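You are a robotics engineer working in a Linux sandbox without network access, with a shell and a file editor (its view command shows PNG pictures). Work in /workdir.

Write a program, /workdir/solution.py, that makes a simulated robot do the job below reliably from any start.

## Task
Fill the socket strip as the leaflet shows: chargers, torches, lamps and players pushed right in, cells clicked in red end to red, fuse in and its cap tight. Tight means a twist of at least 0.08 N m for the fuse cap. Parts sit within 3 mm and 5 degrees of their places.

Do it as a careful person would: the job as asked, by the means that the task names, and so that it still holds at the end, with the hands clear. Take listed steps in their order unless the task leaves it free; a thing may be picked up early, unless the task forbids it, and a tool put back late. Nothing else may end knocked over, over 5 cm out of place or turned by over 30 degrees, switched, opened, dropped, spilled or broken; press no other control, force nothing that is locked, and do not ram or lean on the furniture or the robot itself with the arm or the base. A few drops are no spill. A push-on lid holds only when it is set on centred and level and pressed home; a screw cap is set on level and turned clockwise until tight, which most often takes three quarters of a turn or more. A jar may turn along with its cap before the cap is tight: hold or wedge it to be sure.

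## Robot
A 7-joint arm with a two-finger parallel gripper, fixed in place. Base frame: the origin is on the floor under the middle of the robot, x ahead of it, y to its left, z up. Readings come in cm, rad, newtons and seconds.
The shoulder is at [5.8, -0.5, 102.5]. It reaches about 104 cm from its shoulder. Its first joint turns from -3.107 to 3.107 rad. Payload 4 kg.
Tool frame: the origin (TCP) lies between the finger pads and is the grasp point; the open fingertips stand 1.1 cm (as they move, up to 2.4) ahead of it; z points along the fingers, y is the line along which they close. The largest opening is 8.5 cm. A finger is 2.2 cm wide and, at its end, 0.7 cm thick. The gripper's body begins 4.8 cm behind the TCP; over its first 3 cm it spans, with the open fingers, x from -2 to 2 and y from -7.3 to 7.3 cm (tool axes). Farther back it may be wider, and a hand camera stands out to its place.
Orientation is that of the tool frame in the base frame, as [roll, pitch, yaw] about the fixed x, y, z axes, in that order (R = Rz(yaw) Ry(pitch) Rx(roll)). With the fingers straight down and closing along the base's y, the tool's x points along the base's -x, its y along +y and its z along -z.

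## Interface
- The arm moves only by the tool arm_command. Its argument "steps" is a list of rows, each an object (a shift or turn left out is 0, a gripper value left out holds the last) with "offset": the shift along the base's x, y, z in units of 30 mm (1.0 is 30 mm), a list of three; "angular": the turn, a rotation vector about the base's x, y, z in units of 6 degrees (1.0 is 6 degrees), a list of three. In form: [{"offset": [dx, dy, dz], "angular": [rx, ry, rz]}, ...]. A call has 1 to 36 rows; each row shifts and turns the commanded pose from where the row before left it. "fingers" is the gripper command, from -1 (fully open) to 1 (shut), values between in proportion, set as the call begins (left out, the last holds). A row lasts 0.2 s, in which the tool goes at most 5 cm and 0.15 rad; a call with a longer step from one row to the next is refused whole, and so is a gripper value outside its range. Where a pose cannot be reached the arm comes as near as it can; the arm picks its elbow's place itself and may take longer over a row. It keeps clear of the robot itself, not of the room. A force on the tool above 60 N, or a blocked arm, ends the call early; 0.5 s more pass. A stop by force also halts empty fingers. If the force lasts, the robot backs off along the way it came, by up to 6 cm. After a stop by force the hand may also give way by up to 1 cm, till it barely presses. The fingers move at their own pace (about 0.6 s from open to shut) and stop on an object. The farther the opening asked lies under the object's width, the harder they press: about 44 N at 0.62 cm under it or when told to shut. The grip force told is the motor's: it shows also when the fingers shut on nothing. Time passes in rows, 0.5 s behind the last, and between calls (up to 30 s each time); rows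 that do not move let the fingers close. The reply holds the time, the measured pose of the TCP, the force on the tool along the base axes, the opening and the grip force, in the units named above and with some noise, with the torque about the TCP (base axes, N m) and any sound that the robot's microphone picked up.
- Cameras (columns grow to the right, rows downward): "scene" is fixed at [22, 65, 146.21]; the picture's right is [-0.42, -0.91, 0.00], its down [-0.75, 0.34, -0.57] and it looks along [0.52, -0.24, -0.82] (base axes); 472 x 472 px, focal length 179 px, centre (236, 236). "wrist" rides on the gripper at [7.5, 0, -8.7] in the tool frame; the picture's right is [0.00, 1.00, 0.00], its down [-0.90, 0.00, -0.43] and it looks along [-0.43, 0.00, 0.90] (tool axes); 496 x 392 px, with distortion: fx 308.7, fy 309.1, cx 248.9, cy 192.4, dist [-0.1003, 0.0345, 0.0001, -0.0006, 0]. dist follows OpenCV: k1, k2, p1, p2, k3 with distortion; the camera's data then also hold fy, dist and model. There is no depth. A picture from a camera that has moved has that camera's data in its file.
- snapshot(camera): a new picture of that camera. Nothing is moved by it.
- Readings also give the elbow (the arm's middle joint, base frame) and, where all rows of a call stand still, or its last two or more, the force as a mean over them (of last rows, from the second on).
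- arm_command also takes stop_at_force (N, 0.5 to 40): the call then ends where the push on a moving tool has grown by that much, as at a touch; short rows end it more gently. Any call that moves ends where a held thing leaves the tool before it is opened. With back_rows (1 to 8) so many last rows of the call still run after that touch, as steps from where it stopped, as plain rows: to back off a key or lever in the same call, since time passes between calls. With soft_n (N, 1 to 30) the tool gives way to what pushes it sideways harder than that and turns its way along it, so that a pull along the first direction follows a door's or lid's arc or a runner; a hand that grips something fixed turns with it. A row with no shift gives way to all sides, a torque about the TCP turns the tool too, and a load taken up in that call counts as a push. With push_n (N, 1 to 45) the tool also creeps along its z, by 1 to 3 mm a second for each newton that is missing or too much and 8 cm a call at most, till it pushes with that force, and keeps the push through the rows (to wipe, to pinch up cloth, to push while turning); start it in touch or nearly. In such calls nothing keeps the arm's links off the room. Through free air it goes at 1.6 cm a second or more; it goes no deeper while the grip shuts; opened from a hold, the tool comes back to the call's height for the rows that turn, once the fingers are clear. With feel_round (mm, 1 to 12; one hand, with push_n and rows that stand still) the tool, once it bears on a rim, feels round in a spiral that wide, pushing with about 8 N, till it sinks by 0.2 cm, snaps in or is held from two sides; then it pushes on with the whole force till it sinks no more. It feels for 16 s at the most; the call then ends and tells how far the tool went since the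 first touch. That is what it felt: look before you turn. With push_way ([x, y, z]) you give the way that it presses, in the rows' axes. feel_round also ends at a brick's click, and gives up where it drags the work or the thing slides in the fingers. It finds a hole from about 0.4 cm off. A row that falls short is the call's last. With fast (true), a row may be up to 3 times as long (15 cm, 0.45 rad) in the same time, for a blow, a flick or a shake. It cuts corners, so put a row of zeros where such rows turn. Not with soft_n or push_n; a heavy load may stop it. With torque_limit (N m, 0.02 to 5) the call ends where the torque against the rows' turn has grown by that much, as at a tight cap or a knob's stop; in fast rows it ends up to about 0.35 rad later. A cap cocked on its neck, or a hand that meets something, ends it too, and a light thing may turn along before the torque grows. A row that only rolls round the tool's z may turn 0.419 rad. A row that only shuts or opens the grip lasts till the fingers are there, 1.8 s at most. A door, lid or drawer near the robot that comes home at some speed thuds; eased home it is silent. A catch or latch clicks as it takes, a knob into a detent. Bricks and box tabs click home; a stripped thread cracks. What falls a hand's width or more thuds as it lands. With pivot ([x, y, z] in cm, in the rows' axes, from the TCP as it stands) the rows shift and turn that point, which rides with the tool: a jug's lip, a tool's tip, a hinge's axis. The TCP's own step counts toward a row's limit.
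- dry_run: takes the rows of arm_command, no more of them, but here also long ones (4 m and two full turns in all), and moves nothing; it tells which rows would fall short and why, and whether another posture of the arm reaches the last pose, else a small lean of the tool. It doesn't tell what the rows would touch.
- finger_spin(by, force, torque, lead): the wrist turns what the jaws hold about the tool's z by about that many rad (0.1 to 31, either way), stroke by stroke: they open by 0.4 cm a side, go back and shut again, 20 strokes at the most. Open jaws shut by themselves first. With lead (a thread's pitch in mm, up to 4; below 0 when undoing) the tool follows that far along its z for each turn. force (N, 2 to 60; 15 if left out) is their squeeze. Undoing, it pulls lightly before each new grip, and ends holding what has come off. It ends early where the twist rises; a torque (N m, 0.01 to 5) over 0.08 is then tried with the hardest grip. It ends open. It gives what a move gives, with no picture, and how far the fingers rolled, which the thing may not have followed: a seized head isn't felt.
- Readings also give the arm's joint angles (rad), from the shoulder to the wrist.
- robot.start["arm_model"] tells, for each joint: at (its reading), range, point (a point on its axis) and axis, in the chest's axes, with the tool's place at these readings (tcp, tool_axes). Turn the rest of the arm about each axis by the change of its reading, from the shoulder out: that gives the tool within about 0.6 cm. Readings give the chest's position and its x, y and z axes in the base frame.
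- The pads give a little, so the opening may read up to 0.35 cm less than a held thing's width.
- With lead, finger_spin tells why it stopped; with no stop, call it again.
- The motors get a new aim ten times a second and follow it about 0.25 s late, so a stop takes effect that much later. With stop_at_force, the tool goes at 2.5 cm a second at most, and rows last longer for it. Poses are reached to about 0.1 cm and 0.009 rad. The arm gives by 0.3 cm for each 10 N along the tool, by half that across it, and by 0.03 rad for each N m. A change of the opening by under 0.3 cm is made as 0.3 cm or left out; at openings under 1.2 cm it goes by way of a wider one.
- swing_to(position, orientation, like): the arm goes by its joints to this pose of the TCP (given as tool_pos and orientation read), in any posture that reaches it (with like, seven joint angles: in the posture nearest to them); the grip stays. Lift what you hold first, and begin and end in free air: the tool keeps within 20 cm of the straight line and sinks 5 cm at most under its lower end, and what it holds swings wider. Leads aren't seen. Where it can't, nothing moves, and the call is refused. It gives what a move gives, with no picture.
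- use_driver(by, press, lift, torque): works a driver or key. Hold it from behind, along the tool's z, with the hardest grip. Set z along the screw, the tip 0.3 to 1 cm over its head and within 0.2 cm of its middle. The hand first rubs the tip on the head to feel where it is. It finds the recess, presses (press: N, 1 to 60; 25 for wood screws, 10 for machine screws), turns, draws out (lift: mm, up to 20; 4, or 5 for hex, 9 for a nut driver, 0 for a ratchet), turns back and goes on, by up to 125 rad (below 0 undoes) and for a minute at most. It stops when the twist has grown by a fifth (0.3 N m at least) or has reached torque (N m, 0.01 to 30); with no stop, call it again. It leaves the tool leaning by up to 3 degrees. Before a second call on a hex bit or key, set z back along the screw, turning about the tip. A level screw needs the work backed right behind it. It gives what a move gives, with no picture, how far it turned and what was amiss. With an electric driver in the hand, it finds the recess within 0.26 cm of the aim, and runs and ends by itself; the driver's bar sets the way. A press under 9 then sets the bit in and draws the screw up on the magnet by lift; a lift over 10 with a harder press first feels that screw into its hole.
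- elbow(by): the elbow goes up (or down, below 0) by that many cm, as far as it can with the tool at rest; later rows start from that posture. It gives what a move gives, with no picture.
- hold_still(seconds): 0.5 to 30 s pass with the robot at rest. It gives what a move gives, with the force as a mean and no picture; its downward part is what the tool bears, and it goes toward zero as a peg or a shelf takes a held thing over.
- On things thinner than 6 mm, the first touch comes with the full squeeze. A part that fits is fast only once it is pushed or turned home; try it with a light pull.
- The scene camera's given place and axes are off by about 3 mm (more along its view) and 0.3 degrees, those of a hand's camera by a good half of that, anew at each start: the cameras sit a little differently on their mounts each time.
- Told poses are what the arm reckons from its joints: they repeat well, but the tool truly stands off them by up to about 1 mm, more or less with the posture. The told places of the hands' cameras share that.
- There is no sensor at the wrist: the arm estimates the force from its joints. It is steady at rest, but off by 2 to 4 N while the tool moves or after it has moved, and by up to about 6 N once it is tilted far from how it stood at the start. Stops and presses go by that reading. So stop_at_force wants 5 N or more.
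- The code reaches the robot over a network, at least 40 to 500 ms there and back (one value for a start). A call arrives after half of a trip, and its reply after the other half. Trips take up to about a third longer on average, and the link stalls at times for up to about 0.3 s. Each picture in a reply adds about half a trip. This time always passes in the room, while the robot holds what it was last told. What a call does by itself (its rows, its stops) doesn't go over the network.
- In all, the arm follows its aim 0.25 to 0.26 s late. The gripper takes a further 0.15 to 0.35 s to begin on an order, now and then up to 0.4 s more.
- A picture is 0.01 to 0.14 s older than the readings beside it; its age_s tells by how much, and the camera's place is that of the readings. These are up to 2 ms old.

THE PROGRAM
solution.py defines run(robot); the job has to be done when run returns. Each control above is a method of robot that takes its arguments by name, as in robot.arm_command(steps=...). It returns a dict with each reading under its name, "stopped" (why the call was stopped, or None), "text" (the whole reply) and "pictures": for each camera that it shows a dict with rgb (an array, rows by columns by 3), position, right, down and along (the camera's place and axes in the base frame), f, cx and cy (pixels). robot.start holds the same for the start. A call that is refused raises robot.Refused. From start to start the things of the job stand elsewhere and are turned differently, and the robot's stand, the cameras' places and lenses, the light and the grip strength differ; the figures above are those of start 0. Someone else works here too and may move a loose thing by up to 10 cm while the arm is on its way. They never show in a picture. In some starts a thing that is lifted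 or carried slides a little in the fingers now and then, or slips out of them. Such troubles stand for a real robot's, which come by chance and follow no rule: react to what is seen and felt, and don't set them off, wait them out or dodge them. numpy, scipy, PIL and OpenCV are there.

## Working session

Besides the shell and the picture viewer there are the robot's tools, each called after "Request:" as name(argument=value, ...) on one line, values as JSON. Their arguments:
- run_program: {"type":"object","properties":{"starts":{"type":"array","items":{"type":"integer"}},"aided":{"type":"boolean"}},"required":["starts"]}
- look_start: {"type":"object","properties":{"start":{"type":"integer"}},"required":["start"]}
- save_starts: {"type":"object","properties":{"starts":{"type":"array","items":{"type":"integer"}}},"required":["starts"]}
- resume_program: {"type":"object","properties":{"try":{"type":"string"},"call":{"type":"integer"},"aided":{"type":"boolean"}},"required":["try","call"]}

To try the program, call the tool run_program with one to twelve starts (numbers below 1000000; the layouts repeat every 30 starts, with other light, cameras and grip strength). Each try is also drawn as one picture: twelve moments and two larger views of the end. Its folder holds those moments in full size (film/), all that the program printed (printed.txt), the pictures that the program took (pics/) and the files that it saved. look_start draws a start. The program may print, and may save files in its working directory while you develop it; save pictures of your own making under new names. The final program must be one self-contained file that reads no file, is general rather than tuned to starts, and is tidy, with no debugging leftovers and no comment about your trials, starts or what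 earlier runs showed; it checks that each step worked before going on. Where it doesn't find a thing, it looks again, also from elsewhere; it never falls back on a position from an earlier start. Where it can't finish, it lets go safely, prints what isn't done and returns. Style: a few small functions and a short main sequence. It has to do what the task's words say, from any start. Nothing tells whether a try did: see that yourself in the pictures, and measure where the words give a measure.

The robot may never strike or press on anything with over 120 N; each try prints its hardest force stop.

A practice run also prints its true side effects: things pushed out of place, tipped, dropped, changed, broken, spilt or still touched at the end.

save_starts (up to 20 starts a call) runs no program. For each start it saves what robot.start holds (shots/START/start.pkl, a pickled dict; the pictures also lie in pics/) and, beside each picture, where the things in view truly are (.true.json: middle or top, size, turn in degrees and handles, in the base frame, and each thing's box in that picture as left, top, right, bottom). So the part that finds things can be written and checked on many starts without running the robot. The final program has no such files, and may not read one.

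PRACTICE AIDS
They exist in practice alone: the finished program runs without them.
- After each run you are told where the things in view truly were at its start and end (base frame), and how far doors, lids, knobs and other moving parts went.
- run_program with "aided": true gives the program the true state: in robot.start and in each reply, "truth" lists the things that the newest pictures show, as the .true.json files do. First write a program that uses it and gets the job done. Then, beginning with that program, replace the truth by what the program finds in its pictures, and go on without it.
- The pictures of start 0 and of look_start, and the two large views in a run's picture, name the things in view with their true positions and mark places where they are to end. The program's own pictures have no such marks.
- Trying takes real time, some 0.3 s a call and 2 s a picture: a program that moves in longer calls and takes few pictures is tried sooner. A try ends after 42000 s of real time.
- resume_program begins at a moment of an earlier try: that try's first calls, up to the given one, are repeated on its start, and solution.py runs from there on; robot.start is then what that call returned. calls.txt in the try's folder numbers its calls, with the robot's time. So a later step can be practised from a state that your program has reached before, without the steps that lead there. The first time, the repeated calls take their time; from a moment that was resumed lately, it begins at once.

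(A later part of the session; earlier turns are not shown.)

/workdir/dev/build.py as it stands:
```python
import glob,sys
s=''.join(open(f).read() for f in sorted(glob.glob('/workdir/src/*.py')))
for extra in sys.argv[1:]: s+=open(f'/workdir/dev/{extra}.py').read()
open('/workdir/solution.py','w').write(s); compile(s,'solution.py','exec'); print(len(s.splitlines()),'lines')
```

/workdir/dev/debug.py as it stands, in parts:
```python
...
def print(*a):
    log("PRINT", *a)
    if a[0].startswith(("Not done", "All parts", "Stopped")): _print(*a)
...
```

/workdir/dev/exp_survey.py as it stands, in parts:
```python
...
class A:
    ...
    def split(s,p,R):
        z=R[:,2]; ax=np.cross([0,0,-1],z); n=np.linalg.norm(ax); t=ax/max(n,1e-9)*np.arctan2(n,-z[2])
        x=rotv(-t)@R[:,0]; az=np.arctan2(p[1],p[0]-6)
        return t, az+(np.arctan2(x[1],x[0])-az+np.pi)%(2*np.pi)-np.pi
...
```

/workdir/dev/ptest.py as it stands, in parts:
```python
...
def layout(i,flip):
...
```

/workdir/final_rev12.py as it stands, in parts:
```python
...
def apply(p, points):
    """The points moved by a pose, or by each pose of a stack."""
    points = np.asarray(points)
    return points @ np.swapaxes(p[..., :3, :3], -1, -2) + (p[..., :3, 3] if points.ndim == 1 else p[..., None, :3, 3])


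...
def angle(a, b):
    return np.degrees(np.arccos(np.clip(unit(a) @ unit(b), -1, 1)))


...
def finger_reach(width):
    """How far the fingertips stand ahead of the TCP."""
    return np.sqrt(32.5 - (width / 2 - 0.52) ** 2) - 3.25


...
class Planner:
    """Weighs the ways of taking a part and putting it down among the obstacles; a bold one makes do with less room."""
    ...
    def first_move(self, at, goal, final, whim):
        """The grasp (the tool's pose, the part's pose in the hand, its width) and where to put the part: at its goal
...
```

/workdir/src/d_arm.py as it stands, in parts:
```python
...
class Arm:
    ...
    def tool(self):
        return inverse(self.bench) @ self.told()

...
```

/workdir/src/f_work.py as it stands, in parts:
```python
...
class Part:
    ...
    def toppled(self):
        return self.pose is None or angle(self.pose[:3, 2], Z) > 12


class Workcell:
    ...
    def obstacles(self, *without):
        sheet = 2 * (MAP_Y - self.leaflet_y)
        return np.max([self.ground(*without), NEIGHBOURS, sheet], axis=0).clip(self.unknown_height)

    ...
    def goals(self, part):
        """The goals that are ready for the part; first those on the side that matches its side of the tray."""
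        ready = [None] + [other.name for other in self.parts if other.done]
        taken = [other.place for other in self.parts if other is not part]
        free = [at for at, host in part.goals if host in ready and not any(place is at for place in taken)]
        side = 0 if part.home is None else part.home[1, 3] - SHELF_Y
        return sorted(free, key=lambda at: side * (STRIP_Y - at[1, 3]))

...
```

```bash
cd /workdir && cat src/f_work.py
```

```text
# ---------------------------------------------------------------- the work

STILL_THERE, GLIMPSED, FOUND = 0.3, 0.4, 0.5  # how well pictures have to agree
NEARLY_IN, TALLEST, FIRM, TIGHT, PATIENCE = 1.4, 9, 30, 0.28, 14
BEFORE_LAMP = {"green": "red torch", "orange": "pink player"}  # a tall lamp would be in the way of its neighbour


class Part:
    """A part of the job. Its goals are pairs of a pose and the part that has to be in first, if any. Its home is where
    it was first seen, its place the goal that it has been put into; it is fast there once it has been heard to
    click, screwed tight or, if it is the fuse, felt to be in."""

    def __init__(self, name, kind, goals):
        self.name, self.kind, self.goals = name, KINDS[kind], goals
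        self.pose, self.home, self.place, self.false_leads = None, None, None, []
        self.fast, self.done, self.moves, self.setbacks = False, False, 0, 0

    @property
    def middle(self):
        return apply(self.pose, self.kind.shape.middle)

    def distance(self, point):
        return np.inf if self.pose is None else np.linalg.norm(self.middle - point)

    def in_place(self):
        return self.place is not None and self.distance(apply(self.place, self.kind.shape.middle)) < NEARLY_IN

    def search_area(self):
        """The height map but for the false leads and, if the part is as blue as they are, the neighbour's things."""
        leads = [np.hypot(MAP_X - x, MAP_Y - y) > 2 for x, y, _ in self.false_leads]
        return np.all([(MAP_X < NEIGHBOURS_X - 1) | (self.kind.colour != "blue"), *leads], axis=0)

    def blocks(self, points):
        """Whether the part lies at or over any of the points, or nearly."""
        heights = padded(pile(np.zeros(MAP_SIZE, np.float32), self.kind.shape, self.pose), 0.8)
        return (points[:, 2] < heights[map_cells(points)]).any()

    def toppled(self):
        return self.pose is None or angle(self.pose[:3, 2], Z) > 12


class Workcell:
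    """The arm, its camera and the parts on the bench."""

    def __init__(self, robot, parts):
        self.robot, self.arm, self.parts, self.rng = robot, Arm(robot), parts, np.random.default_rng(0)
        self.camera_shift = pose((self.arm.told() @ CAMERA)[:3, 3] - robot.start["pictures"]["wrist"]["position"])
        self.mount, self.white, self.unknown_height, self.leaflet_y = np.eye(4), None, TALLEST, LEAFLET_Y
        self.held = self.in_hand = self.held_width = self.sag = None

    # ---- moving and looking

    def ground(self, *without):
        heights = FURNITURE.copy()
        for part in self.parts:
            if part.pose is not None and part is not self.held and part not in without:
                pile(heights, part.kind.shape, part.pose)
        return heights

    def obstacles(self, *without):
        sheet = 2 * (MAP_Y - self.leaflet_y)
        return np.max([self.ground(*without), NEIGHBOURS, sheet], axis=0).clip(self.unknown_height)

    def carried_points(self):
        """Points on the hand and on the held part; a part that has touched down early may hang that much lower."""
        if not self.held:
            return HAND
        part = apply(self.in_hand, self.held.kind.shape.surface(0.7))
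        return np.float32(np.vstack([*hand_points(self.held_width), part, part + self.sag]))

    def steer(self, goal):
        """Leads the hand through free air; tells whether its joints let it get there."""
        there = self.arm.travel(route(self.arm, goal, self.carried_points(), self.obstacles()))
        if self.arm.reply["stopped"] and not self.arm.out_of_reach:
            raise Setback(f"the arm was stopped on its way ({self.arm.reply['stopped']})")
        return there

    def travel(self, goal):
        """Takes the hand to the goal; if need be the arm changes its posture high over the bench."""
        if not self.steer(goal):
            first, second = (pose([np.clip(p[0, 3], -12, 12), -5, 30], p[:3, :3]) for p in (self.arm.aim, goal))
            self.steer(first)
            if not (self.arm.swing(second) and self.steer(goal)):
                raise Setback("the arm cannot get there")

    def look(self):
        view = View(self.robot.snapshot(camera="wrist")["pictures"]["wrist"])
        view.told = self.camera_shift @ view.told
        view.pose, view.tool = (inverse(self.arm.bench) @ view.told @ end for end in (self.mount, inverse(CAMERA)))
        hand = [apply(view.tool, points) for _, points in (*fingers(round(self.arm.width, 1)).solids, *PALM.solids)]
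        view = view.without(hand, 9 if self.white is None else 4)
        view.balance(strip_white(view) if self.white is None else self.white)
        return view

    def look_at(self, points, distance, wanted, other=None, without=()):
        self.travel(vantage(self.arm, points, distance, wanted, self.obstacles(), self.ground(*without), other))
        return self.look()

    # ---- finding things

    def find_bench(self):
        """Looks down from high up where the scene camera suggests, and then to both sides, till the strip is found."""
        guess, _ = likely_bench(View(self.robot.start["pictures"]["scene"]), self.rng)
        bearing = np.degrees(np.arctan2(-guess[0, 3], guess[1, 3]))
        for aside in (0, -30, 30, -60, 60, -90, 90):
            self.arm.bench = spun(Z, bearing + aside) @ pose([0, 60, TABLE_HEIGHT])
            with suppress(Setback):
                for height in (46, 38):
                    self.arm.swing(pose([0, -3, height]) @ spun(X, 180) @ inverse(CAMERA))
                    view = self.look()
                    view.pose = view.told
                    self.arm.bench, likeness = likely_bench(view, self.rng)
                    if likeness < 0.3:
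                        raise Setback("the strip is not in view")
                return self.calibrate([self.look()])
        raise Setback("the socket strip was not found")

    def calibrate(self, views):
        """Looks at the strip from several sides, to learn where it is and how the camera sits on the hand."""
        for x, yaw, pitch in ((-14, 90, 25), (-10, 170, -10), (8, 90, -10), (4, 10, -10)):
            views.append(self.look_at(np.array([[x, STRIP_Y, STRIP_TOP]]), 24, spun(Z, yaw) @ spun(Y, -pitch) @ DOWN))
        bench, mount, fit = calibrated(views, self.arm.bench, np.eye(4))
        if fit < GLIMPSED:
            raise Setback("the strip does not look as it should")
        self.arm.bench, self.mount, self.white = bench, mount, np.median([strip_white(view) for view in views], axis=0)

    def survey(self):
        """Looks along the bench for the parts that are not in yet; if one is missing, also behind the strip."""
        self.unknown_height, views = TALLEST, []
        wanted = [part for part in self.parts if part.place is None or part.pose is None]
        for y, enough in ((-8, FOUND), (13, GLIMPSED)):
            views += [self.look_at(np.array([[x, y, 0]]), 37, spun(Z, 90) @ spun(Y, -pitch) @ DOWN)
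                      for x, pitch in zip(np.linspace(-30, 33, 8), (30, 10) * 4)]
            self.leaflet_y = leaflet_foot(views[8:]) if y > STRIP_Y else self.leaflet_y
            for part in sorted(wanted, key=lambda part: (part.pose is None, -part.kind.shape.radius)):
                self.find(part, views, enough)
            wanted = [part for part in wanted if part.pose is None or part.false_leads]
            if not wanted:
                break
        self.unknown_height = 0

    def find(self, part, views, enough):
        """Sets the part's pose from the views, if they agree with it well enough; gives how well they do."""
        ground, middle = self.ground(part), part.kind.shape.middle
        others = [other for other in self.parts if other is not part and other.pose is not None]
        alike = [apply(other.pose, points) for other in others for colour, points in other.kind.shape.solids
                 if other.kind is part.kind or other.fast and colour == part.kind.colour]
        views = [view.without(alike, 1) for view in views]
        seats = [(TRUST_SEATED, at) for at in part.kind.seats
                 if ground[map_cells(apply(at, middle))] < apply(at, middle)[2]]
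        seats += [] if part.place is None else [(TRUST_PLACED, seating(part.kind, part.place, views, ground))]
        spots = coloured_spots(part.kind, views, ground, part.search_area() & (MAP_Y < self.leaflet_y + 0.5))
        score, at = locate(part.kind, spots, seats, part.pose, part.search_area(), views, ground, self.rng)
        part.pose = part.kind.levelled(at) if score > enough else None
        part.home = part.pose if part.home is None else part.home
        return score

    def in_view(self, part):
        """Whether a new picture shows the part where it is thought to be."""
        return agreement(part.kind.shape, part.pose[None], [self.look()], 0.2, self.ground(part))[0] > STILL_THERE

    def examine(self, part):
        """Takes two close looks at the part and gives them; if it is not where it was, searches the bench for it.
        A loose part that shows only faintly is believed once it has shown so from several sides."""
        for attempt in range(5):
            if part.pose is None or self.unknown_height:
                self.survey()
            if part.pose is None:
                part.false_leads = []
                continue
            points, before, views = apply(part.pose, part.kind.shape.skin[0][::8]), part.middle, []
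            yaw = self.rng.uniform(20, 160) if attempt or part.setbacks else np.clip(heading(self.arm.aim), 30, 150)
            for roll in (20, -20):
                wanted = spun(Z, yaw) @ DOWN @ spun(X, roll)
                views.append(self.look_at(points, 19, wanted, views[0] if views else None, [part]))
            score = self.find(part, views, FOUND if part.in_place() else GLIMPSED)
            if part.distance(before) < 2 and score > FOUND - 0.04 * attempt:
                part.false_leads = [] if score > FOUND else part.false_leads + [before]
                return views
            part.false_leads += [before] * (part.pose is None)
        part.moves += PATIENCE // 3
        raise Setback("it was not found")

    # ---- handling things

    def pick(self, part, tool, in_hand, width):
        self.travel(hover(tool, way_out(tool), HAND, self.obstacles()))
        if not self.in_view(part):
            raise Setback("it has been moved")
        self.arm.grip(part.kind.passage(part.pose, width) + 2 * GAP)
        if not (self.arm.lower(tool, 1.0) or self.arm.lower(tool, 1.0) or self.short_of(tool) < 0.25):
            raise Setback("the fingers met something on their way down")
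        self.arm.grip(0)
        if not -0.5 < self.arm.width - width < 0.3:
            raise Setback(f"the fingers closed to {self.arm.width} cm, not {width} cm")
        off = (inverse(tool) @ self.arm.tool)[:3, 3] * [1, 0, 1]
        self.held, self.in_hand, self.held_width, self.sag = part, pose(-off) @ in_hand, width, 0
        self.lift()
        if self.see_hold() > 1.1:
            raise Setback("it has slid too far to be carried")

    def lift(self):
        self.check_hold()
        self.arm.move(hover(self.arm.aim, Z, self.carried_points(), self.obstacles()), 0.8)
        self.check_hold()

    def check_hold(self):
        if self.held and (self.arm.width < max(self.held_width - 0.9, 0.2) or self.arm.lost_hold):
            self.held.pose, self.held = None, None
        if not self.held:
            raise Setback("it slipped out of the fingers")

    def let_go(self, play):
        """Opens the fingers by so much, draws them off, and opens them wide."""
        width = self.arm.width
        if self.held:
            self.held.pose = self.arm.tool @ self.in_hand
            width = self.held.kind.passage(self.held.pose, width)
        self.arm.grip(width + play)
        self.held = None
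        self.arm.move(hover(self.arm.aim, way_out(self.arm.aim), HAND, self.obstacles()), 1.0)
        self.arm.grip(OPEN)

    def see_hold(self):
        """Looks how far the part has slid down between the fingers; only a clear picture is believed."""
        view, slides = self.look(), np.arange(-0.2, max(2.1, self.held.kind.shape.radius), 0.1)
        poses = pose(-np.outer(slides, way_out(view.tool))) @ view.tool @ self.in_hand
        scores = agreement(self.held.kind.shape, poses, [view], 0.1)
        if scores.max() < 1.25 * scores[slides < 0.25].max():
            return 0
        self.in_hand = inverse(view.tool) @ poses[scores.argmax()]
        return slides[scores.argmax()]

    def carry(self, place, final):
        """Brings the held part over the place; gives the tool's pose with the part there."""
        planner = Planner(self.arm, self.held.kind, self.obstacles(), bold=True)
        for _ in range(3):
            tools, costs = planner.holds(place, inverse(self.in_hand)[None], [self.held_width], final)
            if costs.min() == np.inf:
                raise Setback("it cannot be put there as it is held")
            tool = tools[(costs + swing_angle(tools, self.arm.aim) / 120).argmin(), 0]
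            self.travel(hover(tool, Z, self.carried_points(), planner.heights))
            self.check_hold()
            if not self.see_hold():
                return tool
        raise Setback("it keeps sliding in the fingers")

    def short_of(self, tool):
        return self.arm.tool[2, 3] - tool[2, 3]

    def put(self, place, final):
        """Lowers the held part into its place; at its goal it is clicked in or screwed on."""
        kind, tool = self.held.kind, self.carry(place, final)
        self.arm.heard = ""
        self.arm.lower(tool, 2.8)
        self.check_hold()
        self.sag = -tool[2, :3] * self.short_of(tool)
        if final and kind is KINDS["cap"]:
            self.screw_on(tool)
        elif final and kind.push:
            self.click_in(tool, kind)
        elif final or kind.is_seat(place):
            self.ease_in(tool, kind)
        self.check_hold()
        if final:
            self.held.place, self.held.fast = place, self.arm.clicked or kind is KINDS["cap"]
        self.let_go(0.45 if final and kind.push else 0.9)

    def click_in(self, tool, kind):
        """Pushes the part in. A plug that is in its hole but takes more than the pads can hold is left standing.
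        Only the mouth of a USB port is too shallow to be sure of feeling it."""
        if self.short_of(tool) > kind.entry and not self.arm.clicked:
            found = self.arm.seek(tool)
            self.check_hold()
            if not (found or self.arm.clicked or kind.colour not in CHARGER_ORDER):
                raise Setback("its pins did not find their holes")
        if self.arm.press(FIRM):
            return
        if self.short_of(tool) > kind.entry or kind.push <= FIRM:
            raise Setback("it did not click in")
        self.arm.press(kind.push, tool[2, 3] - 0.1)

    def ease_in(self, tool, kind):
        """Gets a part that fits loosely so far into its hole that it drops the rest of the way."""
        if self.short_of(tool) > kind.entry and kind is KINDS["fuse"]:
            self.arm.feel_round()
        elif self.short_of(tool) > kind.entry and self.arm.seek(tool):
            self.arm.press(12)
        if self.short_of(tool) > kind.entry:
            raise Setback("it did not go down into its place")

    def screw_on(self, tool):
        """Sets the cap on its thread and turns it clockwise, stroke by stroke, till three strokes running end at the
        torque. The open hand comes back from beyond a stroke's start, so that the wrist's friction is not taken for
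        a twist."""
        self.arm.feel_round()
        if self.short_of(tool) > self.held.kind.entry:
            raise Setback("it did not go onto its thread")
        start, turned, stops = pose(self.arm.tool[:3, 3] - 0.05 * Z, tool[:3, :3]), 0.0, 0
        axis = pose(apply(start @ self.in_hand, np.zeros(3)))

        def stroke(first, last):
            steps = np.linspace(first, last, int(abs(last - first) / 5) + 2)[1:]
            return pose(np.outer(turned + steps, -Z * PITCH / 360)) @ axis @ spun(Z, -steps) @ inverse(axis) @ start

        self.arm.move(start, 0.2)
        while turned < 6 * 360:
            self.arm.follow(stroke(0, 15 * STROKE), torque_limit=TIGHT + 0.04 * stops)
            stops, gone = (stops + 1) * ("torque" in str(self.arm.reply["stopped"])), swing_angle(self.arm.tool, start)
            if stops > 2 and turned < 180:
                self.arm.follow(stroke(gone, -min(turned, 45)))
                raise Setback("it jammed on its thread")
            if stops > 2 and gone < 25:
                return
            turned += gone
            self.arm.grip(self.held_width + 2 * GAP)
            self.arm.follow(np.concatenate([stroke(gone, -8), stroke(-8, 0)]))
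            self.arm.grip(0)
            self.check_hold()
        raise Setback("it does not get tight")

    def press_home(self, part):
        """Feels for the part with the shut fingers. Presses it in if it is loose or stands high, and draws its top to
        where it belongs if it stands askew."""
        top, high = np.append(part.middle[:2], self.ground()[map_cells(part.middle)]), (part.pose - part.place)[2, 3]
        tool = Planner(self.arm, part.kind, self.obstacles(part), bold=True).fingertips(top)
        self.travel(hover(tool, Z, HAND, self.obstacles()))
        self.arm.grip(0)
        self.arm.heard = ""
        if self.arm.lower(raised(tool, -1.0 - high), 2.2 + high):
            part.fast = False
        elif not part.fast or high > 0.3:
            part.fast |= self.arm.press(max(part.kind.push, TOUCH) + 4)
            part.fast |= part.kind is KINDS["fuse"] and abs(self.short_of(tool) + high) < 0.6
        if part.kind.play:
            self.arm.move(raised(self.arm.aim, -0.7), 0.2)
            self.arm.move(pose((apply(part.place @ inverse(part.pose), top) - top) * [1, 1, 0]) @ self.arm.aim, 0.2)
        self.arm.move(hover(self.arm.aim, Z, HAND, self.obstacles()), 0.5)
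        self.arm.grip(OPEN)

    def confirm(self, part):
        """Checks from close by that the part sits in its place now that the hand is off it, and helps it if need be."""
        for _ in range(3):
            part.pose = part.place
            views = self.examine(part)
            if not part.in_place():
                part.fast = False
                break
            part.pose = seating(part.kind, part.place, views, self.ground(part))
            if part.fast and part.pose is part.place:
                break
            with suppress(Cramped):
                self.press_home(part)
        if not part.fast:
            part.place = None
            raise Setback("it does not sit in its place")
        part.pose, part.done = part.place, True

    # ---- the steps

    def goals(self, part):
        """The goals that are ready for the part; first those on the side that matches its side of the tray."""
        ready = [None] + [other.name for other in self.parts if other.done]
        taken = [other.place for other in self.parts if other is not part]
        free = [at for at, host in part.goals if host in ready and not any(place is at for place in taken)]
        side = 0 if part.home is None else part.home[1, 3] - SHELF_Y
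        return sorted(free, key=lambda at: side * (STRIP_Y - at[1, 3]))

    def whim(self, part):
        """Draws extra costs for the planner, larger with each setback, so that a retry may differ."""
        return lambda count: 2 * part.setbacks * self.rng.random(count)

    def take(self, part, goal, final):
        """Picks the part up so that it can go to the goal or to a place on the way; gives that place."""
        planner = Planner(self.arm, part.kind, self.obstacles(part))
        grasp, place = planner.first_move(part.pose, goal, final, self.whim(part))
        self.pick(part, *grasp)
        return place

    def put_any(self, places, final):
        """Tries the places in turn; tells whether the held part is in one of them."""
        part = self.held
        for place in places:
            try:
                self.put(place, final)
                return True
            except Setback as setback:
                print(f"{part.name}: {setback}")
                self.lift()
        return False

    def put_aside(self, keep_clear=0):
        planner = Planner(self.arm, self.held.kind, np.maximum(self.obstacles(), keep_clear), bold=True)
        if not self.put_any(planner.way_stations(self.arm.tool @ self.in_hand, self.in_hand, self.held_width), False):
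            raise Setback("there is no room to put it down")

    def shove(self, part):
        """Slides the part along with the shut fingers."""
        start, end = Planner(self.arm, part.kind, self.obstacles(part)).shove(part.pose, self.whim(part))
        self.travel(hover(start, Z, HAND, self.obstacles()))
        self.arm.grip(0)
        if self.arm.lower(start, 1.0) or self.short_of(start) < 0.25:
            self.arm.move(end, 0.5, stop_at_force=2 * TOUCH)
            back = pose(unit((start - end)[:3, 3]))
            part.pose = back @ pose((self.arm.tool - start)[:3, 3]) @ part.pose
            self.arm.move(back @ self.arm.aim, 0.5)
        self.arm.move(hover(self.arm.aim, Z, HAND, self.obstacles()), 1.0)
        self.arm.grip(OPEN)

    def loose_near(self, spot, part):
        """The loose parts round the spot, other than this one; the nearest first."""
        loose = [other for other in self.parts if other.place is None and other is not part]
        return sorted((other for other in loose if other.distance(spot) < 10), key=lambda other: other.distance(spot))

    def clear_away(self, part, spot):
        """Puts the part down well away from the spot or, if it cannot be taken, slides it along."""
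        self.examine(part)
        try:
            self.take(part, part.pose, False)
        except Cramped:
            return self.shove(part)
        self.put_aside(np.float32(np.hypot(MAP_X - spot[0], MAP_Y - spot[1]) < 8) * TALLEST)

    def make_room(self, part):
        """For a part that no grasp serves: moves its nearest neighbour away, if they hem it in, or else the part."""
        near = self.loose_near(part.middle, part)
        now, alone = (Planner(self.arm, part.kind, self.obstacles(part, *gone)) for gone in ([], near))
        hemmed_in = alone.can_take(part.pose) and not now.can_take(part.pose)
        part.setbacks += 1
        self.clear_away(near[0] if hemmed_in else part, part.middle)

    def advance(self, part):
        """Takes the part to its goal or, if no one grasp serves for that, to a place on the way."""
        if part.place is not None:
            return self.confirm(part)
        self.examine(part)
        goals = self.goals(part)
        for other in self.loose_near(goals[0][:3, 3], part):
            if other.blocks(apply(goals[0], part.kind.shape.surface(0.7))):
                return self.clear_away(other, goals[0][:3, 3])
        try:
            place = self.take(part, goals[0], True)
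        except Cramped:
            return self.make_room(part)
        final = np.allclose(place, goals[0])
        if not self.put_any(goals[:1] * 2 + goals[::-1] if final else [place] * 2, final):
            part.setbacks += 1
            self.put_aside()
        elif final:
            self.confirm(part)

    def recover(self):
        """Sets down whatever is still in the hand and draws the hand off. The bench has to be surveyed anew."""
        with suppress(Setback):
            self.check_hold()
            self.arm.move(raised(self.arm.aim, -self.arm.aim[2, 3]), 0.5, stop_at_force=TOUCH)
        with suppress(Setback):
            self.let_go(0.9)
        self.unknown_height = TALLEST

    def fit(self, step):
        """Works through the parts of a step and starts a part over after a setback. Those that go farthest back come
        first, as the hand may have to lean over the places before them; next, those that stand upright."""
        while left := [part for part in step if not part.done and part.moves < PATIENCE and self.goals(part)]:
            part = min(left, key=lambda part: (-self.goals(part)[0][1, 3], part.setbacks + part.toppled()))
            part.moves += 1
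            try:
                self.advance(part)
            except Setback as setback:
                print(f"{part.name}: {setback}")
                part.setbacks += 1
                self.recover()
            if sum(part.setbacks for part in self.parts) > 3 * PATIENCE:
                raise Setback("too much has gone wrong")

    def go_over(self):
        """Checks the parts that can rock once more, as the work beside them may have nudged them."""
        parts = [part for part in self.parts if part.done and part.kind.play]
        for part in parts:
            part.done, part.moves = False, 0
        self.fit(parts)


def leaflet():
    """The parts, step by step."""
    sockets = {colour: pose([x + 0.07 * (colour in PORTS), STRIP_Y, STRIP_TOP])
               for colour, x in zip(CHARGER_ORDER, SOCKET_X)}
    ports = {colour: [(sockets[host] @ pose([x, 0, CHARGER_TOP]), BEFORE_LAMP.get(colour, f"{host} charger"))]
             for host in PORTS for colour, x in zip(PORTS[host], PORT_X)}
    bays = [(sockets[host] @ pose([-0.1, y, BAY_FLOOR + 0.72]) @ ON_X, f"{host} charger")
            for host in ("teal", "purple") for y in BAY_Y]
    gadgets = (("blue player", "red torch", "green lamp"), ("pink player", "orange lamp", "yellow torch"))
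    return [[Part("fuse", "fuse", [(pose([HOLDER_X, STRIP_Y, 3.15]), None)])],
            [Part("fuse cap", "cap", [(pose([HOLDER_X, STRIP_Y, 4.0]), "fuse")])],
            [Part(f"{colour} charger", colour, [(sockets[colour], None)]) for colour in CHARGER_ORDER],
            [Part(f"cell {number}", "cell", bays) for number in (1, 2, 3, 4)],
            *([Part(name, name.split()[0], ports[name.split()[0]]) for name in names] for names in gadgets)]


def run(robot):
    steps = leaflet()
    cell = Workcell(robot, [part for step in steps for part in step])
    try:
        cell.find_bench()
        for step in steps:
            cell.fit(step)
        cell.go_over()
        cell.travel(pose([0, 0, 32]) @ spun(Z, 90) @ spun(Y, -25) @ DOWN)
    except Setback as setback:
        print(f"Stopped: {setback}")
    missing = [part.name for part in cell.parts if not part.done]
    print(f"Not done: {', '.join(missing)}." if missing else "All parts are in.")
```

```bash
cd /workdir && python dev/build.py && cp solution.py final_rev13.py && awk 'length>120' solution.py | wc -l && head -30 dev/layouts.py && timeout 550 python dev/ptest.py "cell|fuse" "[0,7,13,20,23,28]" "(0,)"
```

```text
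1824 lines
0
exec(open('/workdir/dev/lib.py').read())
class Fake:
    def __init__(s,i): s.start=pickle.load(open(f'/workdir/shots/{i}/start.pkl','rb'))
def things(i):
    T={}; B=true_bench(i); yaw0=np.degrees(np.arctan2(B[1,0],B[0,0]))
    for f in glob.glob(f'/workdir/shots/{i}/pics/*.true.json'):
        for t in json.load(open(f))['things']:
            if 'tilt' in t: T[t['name']+(str(np.round(t['centre'])) if 'rechargeable' in t['name'] else '')]=(apply(inverse(B),t['centre']),t['tilt'],(t['yaw']-yaw0+180)%360-180)
    return B,T
if __name__=='__main__':
  for i in range(30):
    B,T=things(i); r=apply(inverse(B),[5.8,0,73.])
    print(i,'robot %.0f,%.0f'%tuple(r[:2]),'n%d'%len(T),' '.join('%s(%.1f,%.1f,%.1f t%d y%.0f)'%(n.split()[0] if 'cap' not in n else 'cap',*c,t,y) for n,(c,t,y) in T.items() if t>3 and 'rechargeable' not in n))
0a 
7a 
13a 
20a 
23a 
28a 
```

```bash
cd /workdir && sed -n 50,110p src/bb_kinds.py && cat src/e_plan.py
```

```text
    def levelled(self, at):
        """The same pose; a round part is turned about its axis so that its y lies level."""
        if self.twins is not ROUND:
            return at
        axis = at[:3, 2]
        side = unit(np.cross(Z if abs(axis[2]) < 0.98 else -X, axis))
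        return pose(at[:3, 3], np.column_stack([np.cross(side, axis), side, axis]))


def charger_kind(colour):
    sides, middle = [ON_X, ON_Y, inverse(ON_X), inverse(ON_Y)], 1.8 if colour in PORTS else 1.5
    rails = [pose([x, 0, RAIL_TOP]) @ spun(Z, yaw) @ pose([-0.17, 0, 0])
             for x in np.arange(-20, 21, 5) for yaw in (0, 90, 180, 270)]
    pinches = [(ACROSS_Y, middle, 1.0, 1.0, 0), (ACROSS_X, middle, 1.0, 1.0, 0.5)]
    return Kind(SHAPES[colour], colour, SAME, [UPRIGHT] * 3 + [OVERTURNED] + sides, sides, rails, pinches, 25, 46, 1.6)


def gadget_kind(colour):
    shape = SHAPES[colour]
    top, slots = shape.corners[:, 2].max(), [pose([x, SHELF_Y, RACK_TOP]) for x in SLOT_X]
    pinches = [(ACROSS_Y, 3.3, 1.0, 0.65, 0), (ACROSS_Y, top - 1.0, 1.0, 0.65, 1.5),
               (ACROSS_X, 3.3, 1.0, 0.65, 1.5), (ACROSS_X, top - 0.8, 1.0, 0.65, 3),
               (LENGTHWISE, (top - PLUG) / 2, 0.8, 0.4, 4), (ACROSS_Y, 1.0, 1.0, 0.65, 5)]
    return Kind(shape, colour, FLIPPED, [UPRIGHT, ON_X, ON_X, ON_Y], [ON_X, ON_Y], slots, pinches, 52, 42, 0.66,
                play=6, head=np.ptp(shape.corners[:, 0]).round(1))


KINDS = {colour: charger_kind(colour) for colour in CHARGER_ORDER}
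KINDS |= {colour: gadget_kind(colour) for pair in PORTS.values() for colour in pair}
KINDS["cell"] = Kind(CELL, "red", ROUND, [ON_X] * 4 + [UPRIGHT, OVERTURNED], [ON_X],
                     [pose([x, y, 1.87]) @ way for x, y in CRADLES for way in (ON_X, inverse(ON_X))],
                     [(ACROSS_Y, 0, 0.36, 0.3, 0), (LENGTHWISE, 0, 0.5, 0.3, 6)], 25, 30, 0.9)
KINDS["cap"] = Kind(CAP, "black", ROUND, [UPRIGHT, OVERTURNED, ON_X, ON_X], [UPRIGHT, ON_X, OVERTURNED], [],
                    [(ACROSS_Y, 1.3, 0.7, 0.5, 0)], 25, entry=0.75)
KINDS["fuse"] = Kind(FUSE, "brown", ROUND, [UPRIGHT, ON_X], [ON_X], [pose([CUP_X, SHELF_Y, 0.8])],
                     [(ACROSS_Y, 2.0, 0.45, 0.75, 0), (ACROSS_Y, 2.0, 0.2, 1.0, 3), (ACROSS_Y, 0.5, 0.2, 0.75, 4),
                      (LENGTHWISE, 1.25, 0.2, 0.75, 6)], 52, drop=0.55)


# ---------------------------------------------------------------- planning

GAP, ASKEW, EXTRA_MOVE, STROKE = 0.35, 8, 7, 6
FURNITURE = pile(pile(np.zeros(MAP_SIZE, np.float32), STANDS, np.eye(4)), STRIP, np.eye(4))
NEIGHBOURS = np.float32(1.9 * (MAP_X > NEIGHBOURS_X))
HAND = np.float32(np.vstack([WRIST.surface(2.0)] + [fingers(width).surface(1.3) for width in (0.6, 4.5, OPEN)]))
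HAND_HULL = HAND[ConvexHull(HAND).vertices]
VIEW_TURNS = np.array([spun(Z, yaw) @ spun(X, roll) @ spun(Y, pitch) @ DOWN for yaw, roll, pitch
                       in product(range(0, 360, 15), range(-40, 41, 10), range(-40, 41, 10))])
SHUT, SHOVES = -2 * GAP, VIEW_TURNS.reshape(24, -1, 4, 4)[::3].reshape(-1, 4, 4) @ pose(-Z * finger_reach(0))
SHOVES[:, 2, 3] += abs(SHOVES[:, 2, :2]) @ [1.1, 0.7] - 0.15


@lru_cache(maxsize=None)
def hand_points(width):
    """Points on the fingers as they close on a part of this width, and on the rest of the hand."""
    shut, apart = fingers(width), fingers(width + 2 * GAP)
    ends, base = np.vstack([shut.surface(0.6), apart.surface(0.45)]), finger_reach(width) - 3.6
    rest = apart.surface(1.0)
    return np.float32(ends[ends[:, 2] > base]), np.float32(np.vstack([rest[rest[:, 2] < base], WRIST.surface(1.6)]))


def room(tools, points, *maps):
    """For each height map and each pose of the tool: how far the points that it carries stay over the map."""
    rows = [np.zeros((len(maps), 0))]
    for first in range(0, len(tools), 200):
        carried = apply(np.float32(tools[first:first + 200]), points)
        cells = np.ravel_multi_index(map_cells(carried), MAP_SIZE)
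        rows.append([(carried[..., 2] - heights.take(cells)).min(1) for heights in maps])
    return np.hstack(rows)


def way_out(tool):
    """The direction nearest to straight up in which the fingers can leave a part."""
    return unit(Z - tool[:3, 1] * tool[2, 1])


def hover(tool, way, points, heights):
    """The first pose from the tool's along the way at which the points are well clear."""
    poses = pose(np.outer(np.arange(2, 22, 0.5), way)) @ tool
    return poses[np.argmax(room(poses, points, padded(heights, 1.3))[0] > 0)]


def wall_room(tools):
    return tools[:, 0, 3] + (tools[:, 0, :3] @ HAND_HULL.T).min(1) - WALL_X


def posture_costs(arm, tools, margin=0.02):
    """Infinite out of reach, at the wall, or where the wrist would flip; rising near those limits."""
    (joints, slack), (_, roll) = arm.link.postures(arm.bench @ tools), arm.link.roll(arm.bench @ tools)
    sideways, bend, spin = joints[:, 4:].T
    costs = 8 * (0.25 - slack).clip(0) + (spin / 1.8) ** 2 + 0.5 * sideways ** 2 + 10 * (0.45 - bend).clip(0)
    wrist_free = (abs(sideways) < 2) & (bend > 0.22) & (abs(spin) < 2.8) & (abs(spin - roll * DEG) < 3)
    return np.where((slack > margin) & wrist_free & (wall_room(tools) > 0), costs, np.inf)


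class Cramped(Setback):
    """The hand has no room to take a part."""


class Planner:
    """Weighs the ways of taking a part and putting it down among the obstacles; a bold one makes do with less room."""

    def __init__(self, arm, kind, heights, bold=False):
        self.arm, self.kind, self.heights = arm, kind, heights
        self.leniency, self.joint_margin = (7, -0.01) if bold else (0, 0.02)
        self.maps = [padded(heights, margin) for margin in ((0, 0.2, 0.3, 1.3) if bold else (0.08, 0.25, 0.5, 1.3))]

    def costs(self, tools, widths, lean):
        """The cost of each pose of the hand round a part; infinite if it leans too far, is out of reach or collides."""
        leans = np.degrees(np.arccos(-tools[:, 2, 2].clip(-1, 1)))
        slants = np.degrees(np.arcsin(abs(tools[:, 2, 1]).clip(0, 1)))
        allowed = (leans < lean + self.leniency) & (slants < 33 + self.leniency)
        costs = np.where(allowed, 5 * (leans / lean) ** 2 + (slants / 15) ** 2, np.inf)
        i = np.flatnonzero(costs < np.inf)
        costs[i] += np.maximum(*(posture_costs(self.arm, raised(tools[i], up), self.joint_margin) for up in (0, 7)))
        for width in np.unique(widths):
            tips, rest = hand_points(width)
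            for points, maps, penalties in (tips, self.maps[:3], (np.inf, 3, 1)), (rest, self.maps[2:], (np.inf, 1.5)):
                i = np.flatnonzero((costs < np.inf) & (widths == width))
                costs[i] += np.where(room(tools[i], points, *maps).T < 0, penalties, 0).sum(1)
        return costs

    def holds(self, at, grasps, widths, final):
        """The tool's poses and their costs, by twin and by grasp, for the part at a pose."""
        tools = raised(at, final * self.kind.drop) @ self.kind.twins[:, None] @ grasps
        widths = np.tile(self.kind.passage(at, widths), len(tools))
        costs = self.costs(tools.reshape(-1, 4, 4), widths, self.kind.lean if final else 63).reshape(tools.shape[:2])
        if final and self.kind is KINDS["cap"]:
            costs = np.max([np.roll(costs, step, 0) for step in range(STROKE + 1)], 0)
        return tools, costs

    def free_seats(self):
        loose = padded(np.float32(self.heights > FURNITURE), 0.6) - 0.6
        points = np.float32(self.kind.shape.surface(0.7))
        return [seat for seat in self.kind.seats if not loose[map_cells(apply(seat, points))].any()]

    def table_places(self, rests):
        """Poses on the bare table, at the spots that are farthest from everything else."""
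        bare = (self.heights == 0) & (MAP_Y > TABLE_FRONT + 0.5) & (MAP_X > WALL_X + 2)
        space = cv2.distanceTransform(np.uint8(bare), cv2.DIST_L2, 5) * MAP_STEP
        left, places, shape = space * (MAP_Y < 10), [], self.kind.shape
        for _ in range(10):
            x, y = MAP_X.flat[left.argmax()], MAP_Y.flat[left.argmax()]
            left[np.hypot(MAP_X - x, MAP_Y - y) < 5] = 0
            for yaw, rest in product(range(0, 360, 45), rests):
                at = pose([x, y, 0]) @ spun(Z, yaw) @ pose(-apply(rest, shape.middle) * [1, 1, 0]) @ rest
                if space[map_cells(apply(at, shape.surface(0.7)))].min() > 1.0:
                    places.append(at)
        return places

    def way_stations(self, at, in_hand, width):
        """Where to put a held part down for a new grasp: in a seat, on the table, and at last just as it is held."""
        as_held = raised(at, -apply(at, self.kind.shape.corners)[:, 2].min())
        for places in (self.free_seats(), self.table_places(self.kind.lying), self.table_places([as_held])):
            costs = [self.holds(place, inverse(in_hand)[None], [width], False)[1].min() for place in places]
            if min(costs, default=np.inf) < np.inf:
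                yield places[np.argmin(costs)]

    def takings(self, at):
        """For each grasp: the tool's pose, the part's pose in the hand, and the cost. In a cramped place the hand may
        come a little askew; the fingers then straighten the part as they close."""
        grasps, widths, _ = self.kind.grasps
        stances = nudged(at, self.kind.shape.middle, np.outer([0, -ASKEW, ASKEW], [0, 0, 0, 0, 0, DEG]))
        tools, costs = map(np.concatenate, zip(*(self.holds(stance, grasps, widths, False) for stance in stances)))
        costs[len(self.kind.twins):] += 5
        best, each = costs.argmin(0), np.arange(len(grasps))
        return tools[best, each], inverse(tools[best, each]) @ stances[best // len(self.kind.twins)], costs[best, each]

    def first_move(self, at, goal, final, whim):
        """The grasp (the tool's pose, the part's pose in the hand, its width) and where to put the part: at its goal
        or, if no one grasp serves for that, at a place on the way."""
        (grasps, widths, own), (tools, in_hands, taking) = self.kind.grasps, self.takings(at)
        own = own + whim(len(own))
        onward, places = self.holds(goal, grasps, widths, final)[1].min(0), np.tile(goal, (len(own), 1, 1))
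        taking = taking + own
        for layer, stages in enumerate((self.free_seats, lambda: self.table_places(self.kind.lying))):
            if (taking + onward).min() < taking.min() + EXTRA_MOVE * (layer + 1.5) or taking.min() == np.inf:
                break
            stages = [(stage, self.holds(stage, grasps, widths, False)[1].min(0)) for stage in stages()]
            for _ in range(2 * layer + 1):
                for stage, costs, rest in [(stage, costs, (costs + own + onward).min()) for stage, costs in stages]:
                    total = costs + rest + EXTRA_MOVE + whim(1)
                    places[total < onward], onward = stage, np.minimum(total, onward)
        best = (taking + onward).argmin()
        if taking[best] + onward[best] == np.inf:
            raise Cramped("there is no way to take it")
        return (tools[best], in_hands[best], widths[best]), places[best]

    def can_take(self, at):
        return self.takings(at)[2].min() < np.inf

    def fingertips(self, point):
        """The best pose in which the shut fingers touch the point from above."""
        tools = pose(point) @ SHOVES
        costs = self.costs(tools, np.full(len(tools), SHUT), 25)
        if costs.min() == np.inf:
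            raise Cramped("there is no way to press on it")
        return tools[costs.argmin()]

    def shove(self, at, whim):
        """The first and last pose of the shut fingers as they slide the part, best to where it can be taken."""
        shape, options = self.kind.shape, []
        body, middle = np.float32(apply(at, shape.surface(0.3))), apply(at, shape.middle)
        beside = Planner(self.arm, self.kind, pile(self.heights.copy(), shape, at), bold=True)
        alone, ground = Planner(self.arm, self.kind, self.heights, bold=True), cv2.erode(self.heights, np.ones((5, 5)))
        for way in spun(Z, np.arange(0, 360, 45))[:, :3, 0]:
            gaps = np.array(list(product((1.3, 2.2), np.arange(-0.9, 1, 0.3))))
            tips = middle + ((body - middle) @ way).min() * way + gaps @ [-way, np.cross(Z, way)]
            starts = (pose(tips)[:, None] @ SHOVES).reshape(-1, 4, 4)
            costs = beside.costs(starts, np.full(len(starts), SHUT), 50) + np.repeat(abs(gaps).sum(1) * 2, len(SHOVES))
            for length in range(2, 36, 2):
                starts, costs, slide = starts[costs < np.inf], costs[costs < np.inf], pose(way * length)
                blocked = room(slide[None], body, ground)[0, 0] < -0.2
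                if not len(starts) or blocked or middle[1] + way[1] * length < TABLE_FRONT + 2:
                    break
                costs = np.maximum(costs, alone.costs(slide @ starts, np.full(len(starts), SHUT), 50))
                start, free = starts[costs.argmin()], costs.min() < np.inf and self.can_take(slide @ at)
                cost = costs.min() + length / 3 + 25 * (not free) + whim(1)[0]
                options.append((cost, start, pose(way * (length + 1)) @ start))
                if free:
                    break
        cost, *stroke = min(options, key=lambda option: option[0], default=[np.inf])
        if cost == np.inf:
            raise Setback("there is no way to get at it")
        return stroke


def vantage(arm, points, distance, wanted, heights, screens, other):
    """The tool's pose from which the camera sees the points best: about as far off and as turned as wanted, and not
    along the same line as the other view."""
    target, shares = points.mean(0), np.array([1, 1.2, 1.45])
    tools = pose(target) @ VIEW_TURNS @ pose(-apply(CAMERA, np.outer(shares * distance, Z)))[:, None]
    costs = ((swing_angle(tools, wanted) / 25) ** 2 + 6 * (shares[:, None] - 1)).ravel()
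    tools = tools.reshape(-1, 4, 4)
    eyes = (tools @ CAMERA)[:, :3, 3]
    costs += posture_costs(arm, tools)
    if other is not None:
        costs += ((35 - angle(eyes - target, other.pose[:3, 3] - target)).clip(0) / 8) ** 2
    i = np.argsort(costs)[:500]
    hidden = 1 - in_sight(points, eyes[i, None], screens).mean(1)
    costs = np.where(room(tools[i], HAND, padded(heights, 1.8))[0] > 0, costs[i] + 12 * hidden, np.inf)
    if costs.min() == np.inf:
        raise Setback("there is no place to look from")
    return tools[i[costs.argmin()]]


def glide(arm, goal):
    """Poses from the tool's to the goal, both included. The hand turns the way that its wrist allows, and it leans
    less on the way if the wrist would else come straight."""
    ends = np.array([arm.aim, goal])
    yaws = heading(ends)
    leans = turn_vector((ends @ inverse(spun(Z, yaws) @ DOWN))[:, :3, :3])
    yaws[1] = yaws[0] + np.diff(arm.link.roll(arm.bench @ ends)).sum()
    twist = np.ptp(yaws) * DEG + np.linalg.norm(leans[1] - leans[0])
    count = int(max(np.linalg.norm((goal - arm.aim)[:3, 3]) / 2, twist / 0.11)) + 2
    for righting in (0, 0.5, 1):
        tilts = np.linspace(*leans, count) * (1 - righting * np.sin(np.linspace(0, np.pi, count)))[:, None]
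        path = pose(np.linspace(*ends[:, :3, 3], count), turn(tilts)) @ spun(Z, np.linspace(*yaws, count)) @ DOWN
        sideways, bend = arm.link.postures(arm.bench @ path)[0][:, 4:6].T
        if abs(sideways).max() < 2.2 and bend.min() > min(0.4, *bend[[0, -1]] - 0.05):
            break
    return path


def ridge(needs):
    """The lowest profile over the needs and their neighbours that rises once and falls once."""
    needs = maximum_filter1d(needs.clip(0), 3)
    return np.minimum(np.maximum.accumulate(needs), np.maximum.accumulate(needs[::-1])[::-1])


def route(arm, goal, points, heights):
    """Poses that lead the tool to the goal: off the wall, within reach, and no higher than clears everything."""
    path, clear = glide(arm, goal), padded(heights, 1.25)
    for _ in range(3):
        path[:, 0, 3] += ridge(-wall_room(path))
        path = arm.within_reach(path)
        path[:, 2, 3] += ridge(-room(path, points, clear)[0])
    legs = [between(a, b, 2.6) for a, b in zip([arm.aim, *path], [*path, goal]) if not np.allclose(a, b)]
    return np.concatenate([*legs, [goal]])
```

```bash
cd /workdir && cat > dev/bites.py <<'EOF'
exec(open('/workdir/dev/ptest.py').read().split("def desc")[0])
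def sim(i):
    c,steps=layout(i,0); out=[]
    for step in steps[:4]:
        left=list(step)
        while left:
            p=min(left,key=lambda p:(-c.goals(p)[0][1,3],p.toppled())); left.remove(p)
            goal=c.goals(p)[0]
            if 'cell' in p.name or p.name=='fuse':
                try:
                    (tool,ih,w),place=Planner(c.arm,p.kind,c.obstacles(p)).first_move(p.pose,goal,True,np.zeros)
                    mid=apply(ih,p.kind.shape.middle)
                    out.append('%s %.2f l%.0f%s'%(p.name[-1],finger_reach(w)-mid[2],angle(tool[:3,2],-Z),'' if np.allclose(place,goal) else '*'))
                except Setback as e: out.append(p.name+' NOWAY')
            p.pose,p.place,p.done=goal,goal,True
    return '%d '%i+' | '.join(out)
if __name__=='__main__':
    with Pool(2) as pl:
        for r in pl.imap(sim,eval(sys.argv[1])): print(r,flush=True)
EOF
timeout 570 python dev/bites.py "range(30)"
```

```text
0 e -0.25 l20 | 1 0.20 l0 | 3 0.20 l0 | 2 0.36 l0 | 4 0.20 l0
1 e -0.30 l0 | 1 0.36 l0 | 3 0.36 l0 | 2 0.36 l0 | 4 0.20 l0
2 e -0.30 l0 | 1 0.36 l0 | 3 0.36 l0 | 2 0.36 l0 | 4 0.20 l0
3 e -0.30 l0 | 1 0.36 l0 | 3 0.36 l0 | 2 0.36 l0 | 4 0.20 l0
4 e -0.30 l0 | 1 0.36 l0 | 3 0.36 l0 | 2 0.36 l0 | 4 0.20 l0
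5 e -0.30 l0 | 1 0.36 l0 | 3 0.36 l0 | 2 0.36 l0 | 4 0.20 l0
6 e -0.29 l10 | 1 0.20 l0 | 3 0.20 l0 | 2 0.36 l0 | 4 0.36 l0
7 e -0.30 l0 | 1 0.36 l0 | 3 0.36 l0 | 2 0.36 l0 | 4 0.20 l0
8 e -0.30 l0 | 1 0.36 l0 | 3 0.36 l0 | 2 0.36 l0 | 4 0.20 l0
9 e -0.29 l10 | 1 0.36 l0 | 3 0.36 l0 | 2 0.36 l0 | 4 0.20 l0
10 e -0.29 l10 | 1 0.20 l0 | 3 0.20 l0 | 2 0.36 l0 | 4 0.36 l10
11 e -0.30 l0 | 1 0.36 l0 | 3 0.36 l0 | 2 0.36 l0 | 4 0.20 l0
12 e -0.29 l10 | 1 0.20 l0 | 3 0.20 l0 | 2 0.36 l0 | 4 0.36 l0
13 e -0.30 l0 | 1 0.36 l0 | 3 0.36 l0 | 2 0.36 l0 | 4 0.20 l0
14 e -0.30 l0 | 1 0.36 l0 | 3 0.36 l0 | 2 0.36 l0 | 4 0.20 l0
15 e -0.30 l0 | 1 0.36 l0 | 3 0.36 l0 | 2 0.36 l0 | 4 0.20 l0
16 e -0.30 l0 | 1 0.36 l0 | 3 0.36 l0 | 2 0.36 l0 | 4 0.20 l0
17 e -0.30 l0 | 1 0.36 l0 | 3 0.36 l0 | 2 0.36 l0 | 4 0.20 l0
18 e -0.30 l0 | 1 0.36 l0 | 3 0.36 l0 | 2 0.36 l0 | 4 0.20 l0
19 e -0.29 l10 | 1 0.20 l0 | 3 0.20 l0 | 2 0.36 l0 | 4 0.36 l0
20 e -0.29 l10 | 1 0.20 l0 | 3 0.20 l0 | 2 0.36 l0 | 4 0.20 l0
21 e -0.30 l0 | 1 0.36 l0 | 3 0.36 l0 | 2 0.36 l0 | 4 0.20 l0
22 e -0.30 l0 | 1 0.36 l0 | 3 0.36 l0 | 2 0.36 l0 | 4 0.20 l0
23 e -0.29 l10 | 1 0.36 l0 | 3 0.36 l0 | 2 0.36 l0 | 4 0.20 l0
24 e -0.30 l0 | 1 0.36 l0 | 3 0.36 l0 | 2 0.36 l0 | 4 0.20 l0
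25 e -0.30 l0 | 1 0.36 l0 | 3 0.36 l0 | 2 0.36 l0 | 4 0.20 l0
26 e -0.30 l0 | 1 0.36 l0 | 3 0.36 l0 | 2 0.36 l0 | 4 0.20 l0
27 e -0.30 l0 | 1 0.36 l0 | 3 0.36 l0 | 2 0.36 l0 | 4 0.20 l0
28 e -0.29 l10 | 1 0.20 l0 | 3 0.20 l0 | 2 0.36 l0 | 4 0.36 l0
29 e -0.29 l10 | 1 0.20 l0 | 3 0.20 l0 | 2 0.36 l0 | 4 0.20 l0
```

```bash
cd /workdir && cmp solution.py final_rev13.py && echo "solution = rev13"; ls runs | tail -5
```

```text
solution = rev13
047_start170
048_start170
049_start170
050_start170
051_start170
```

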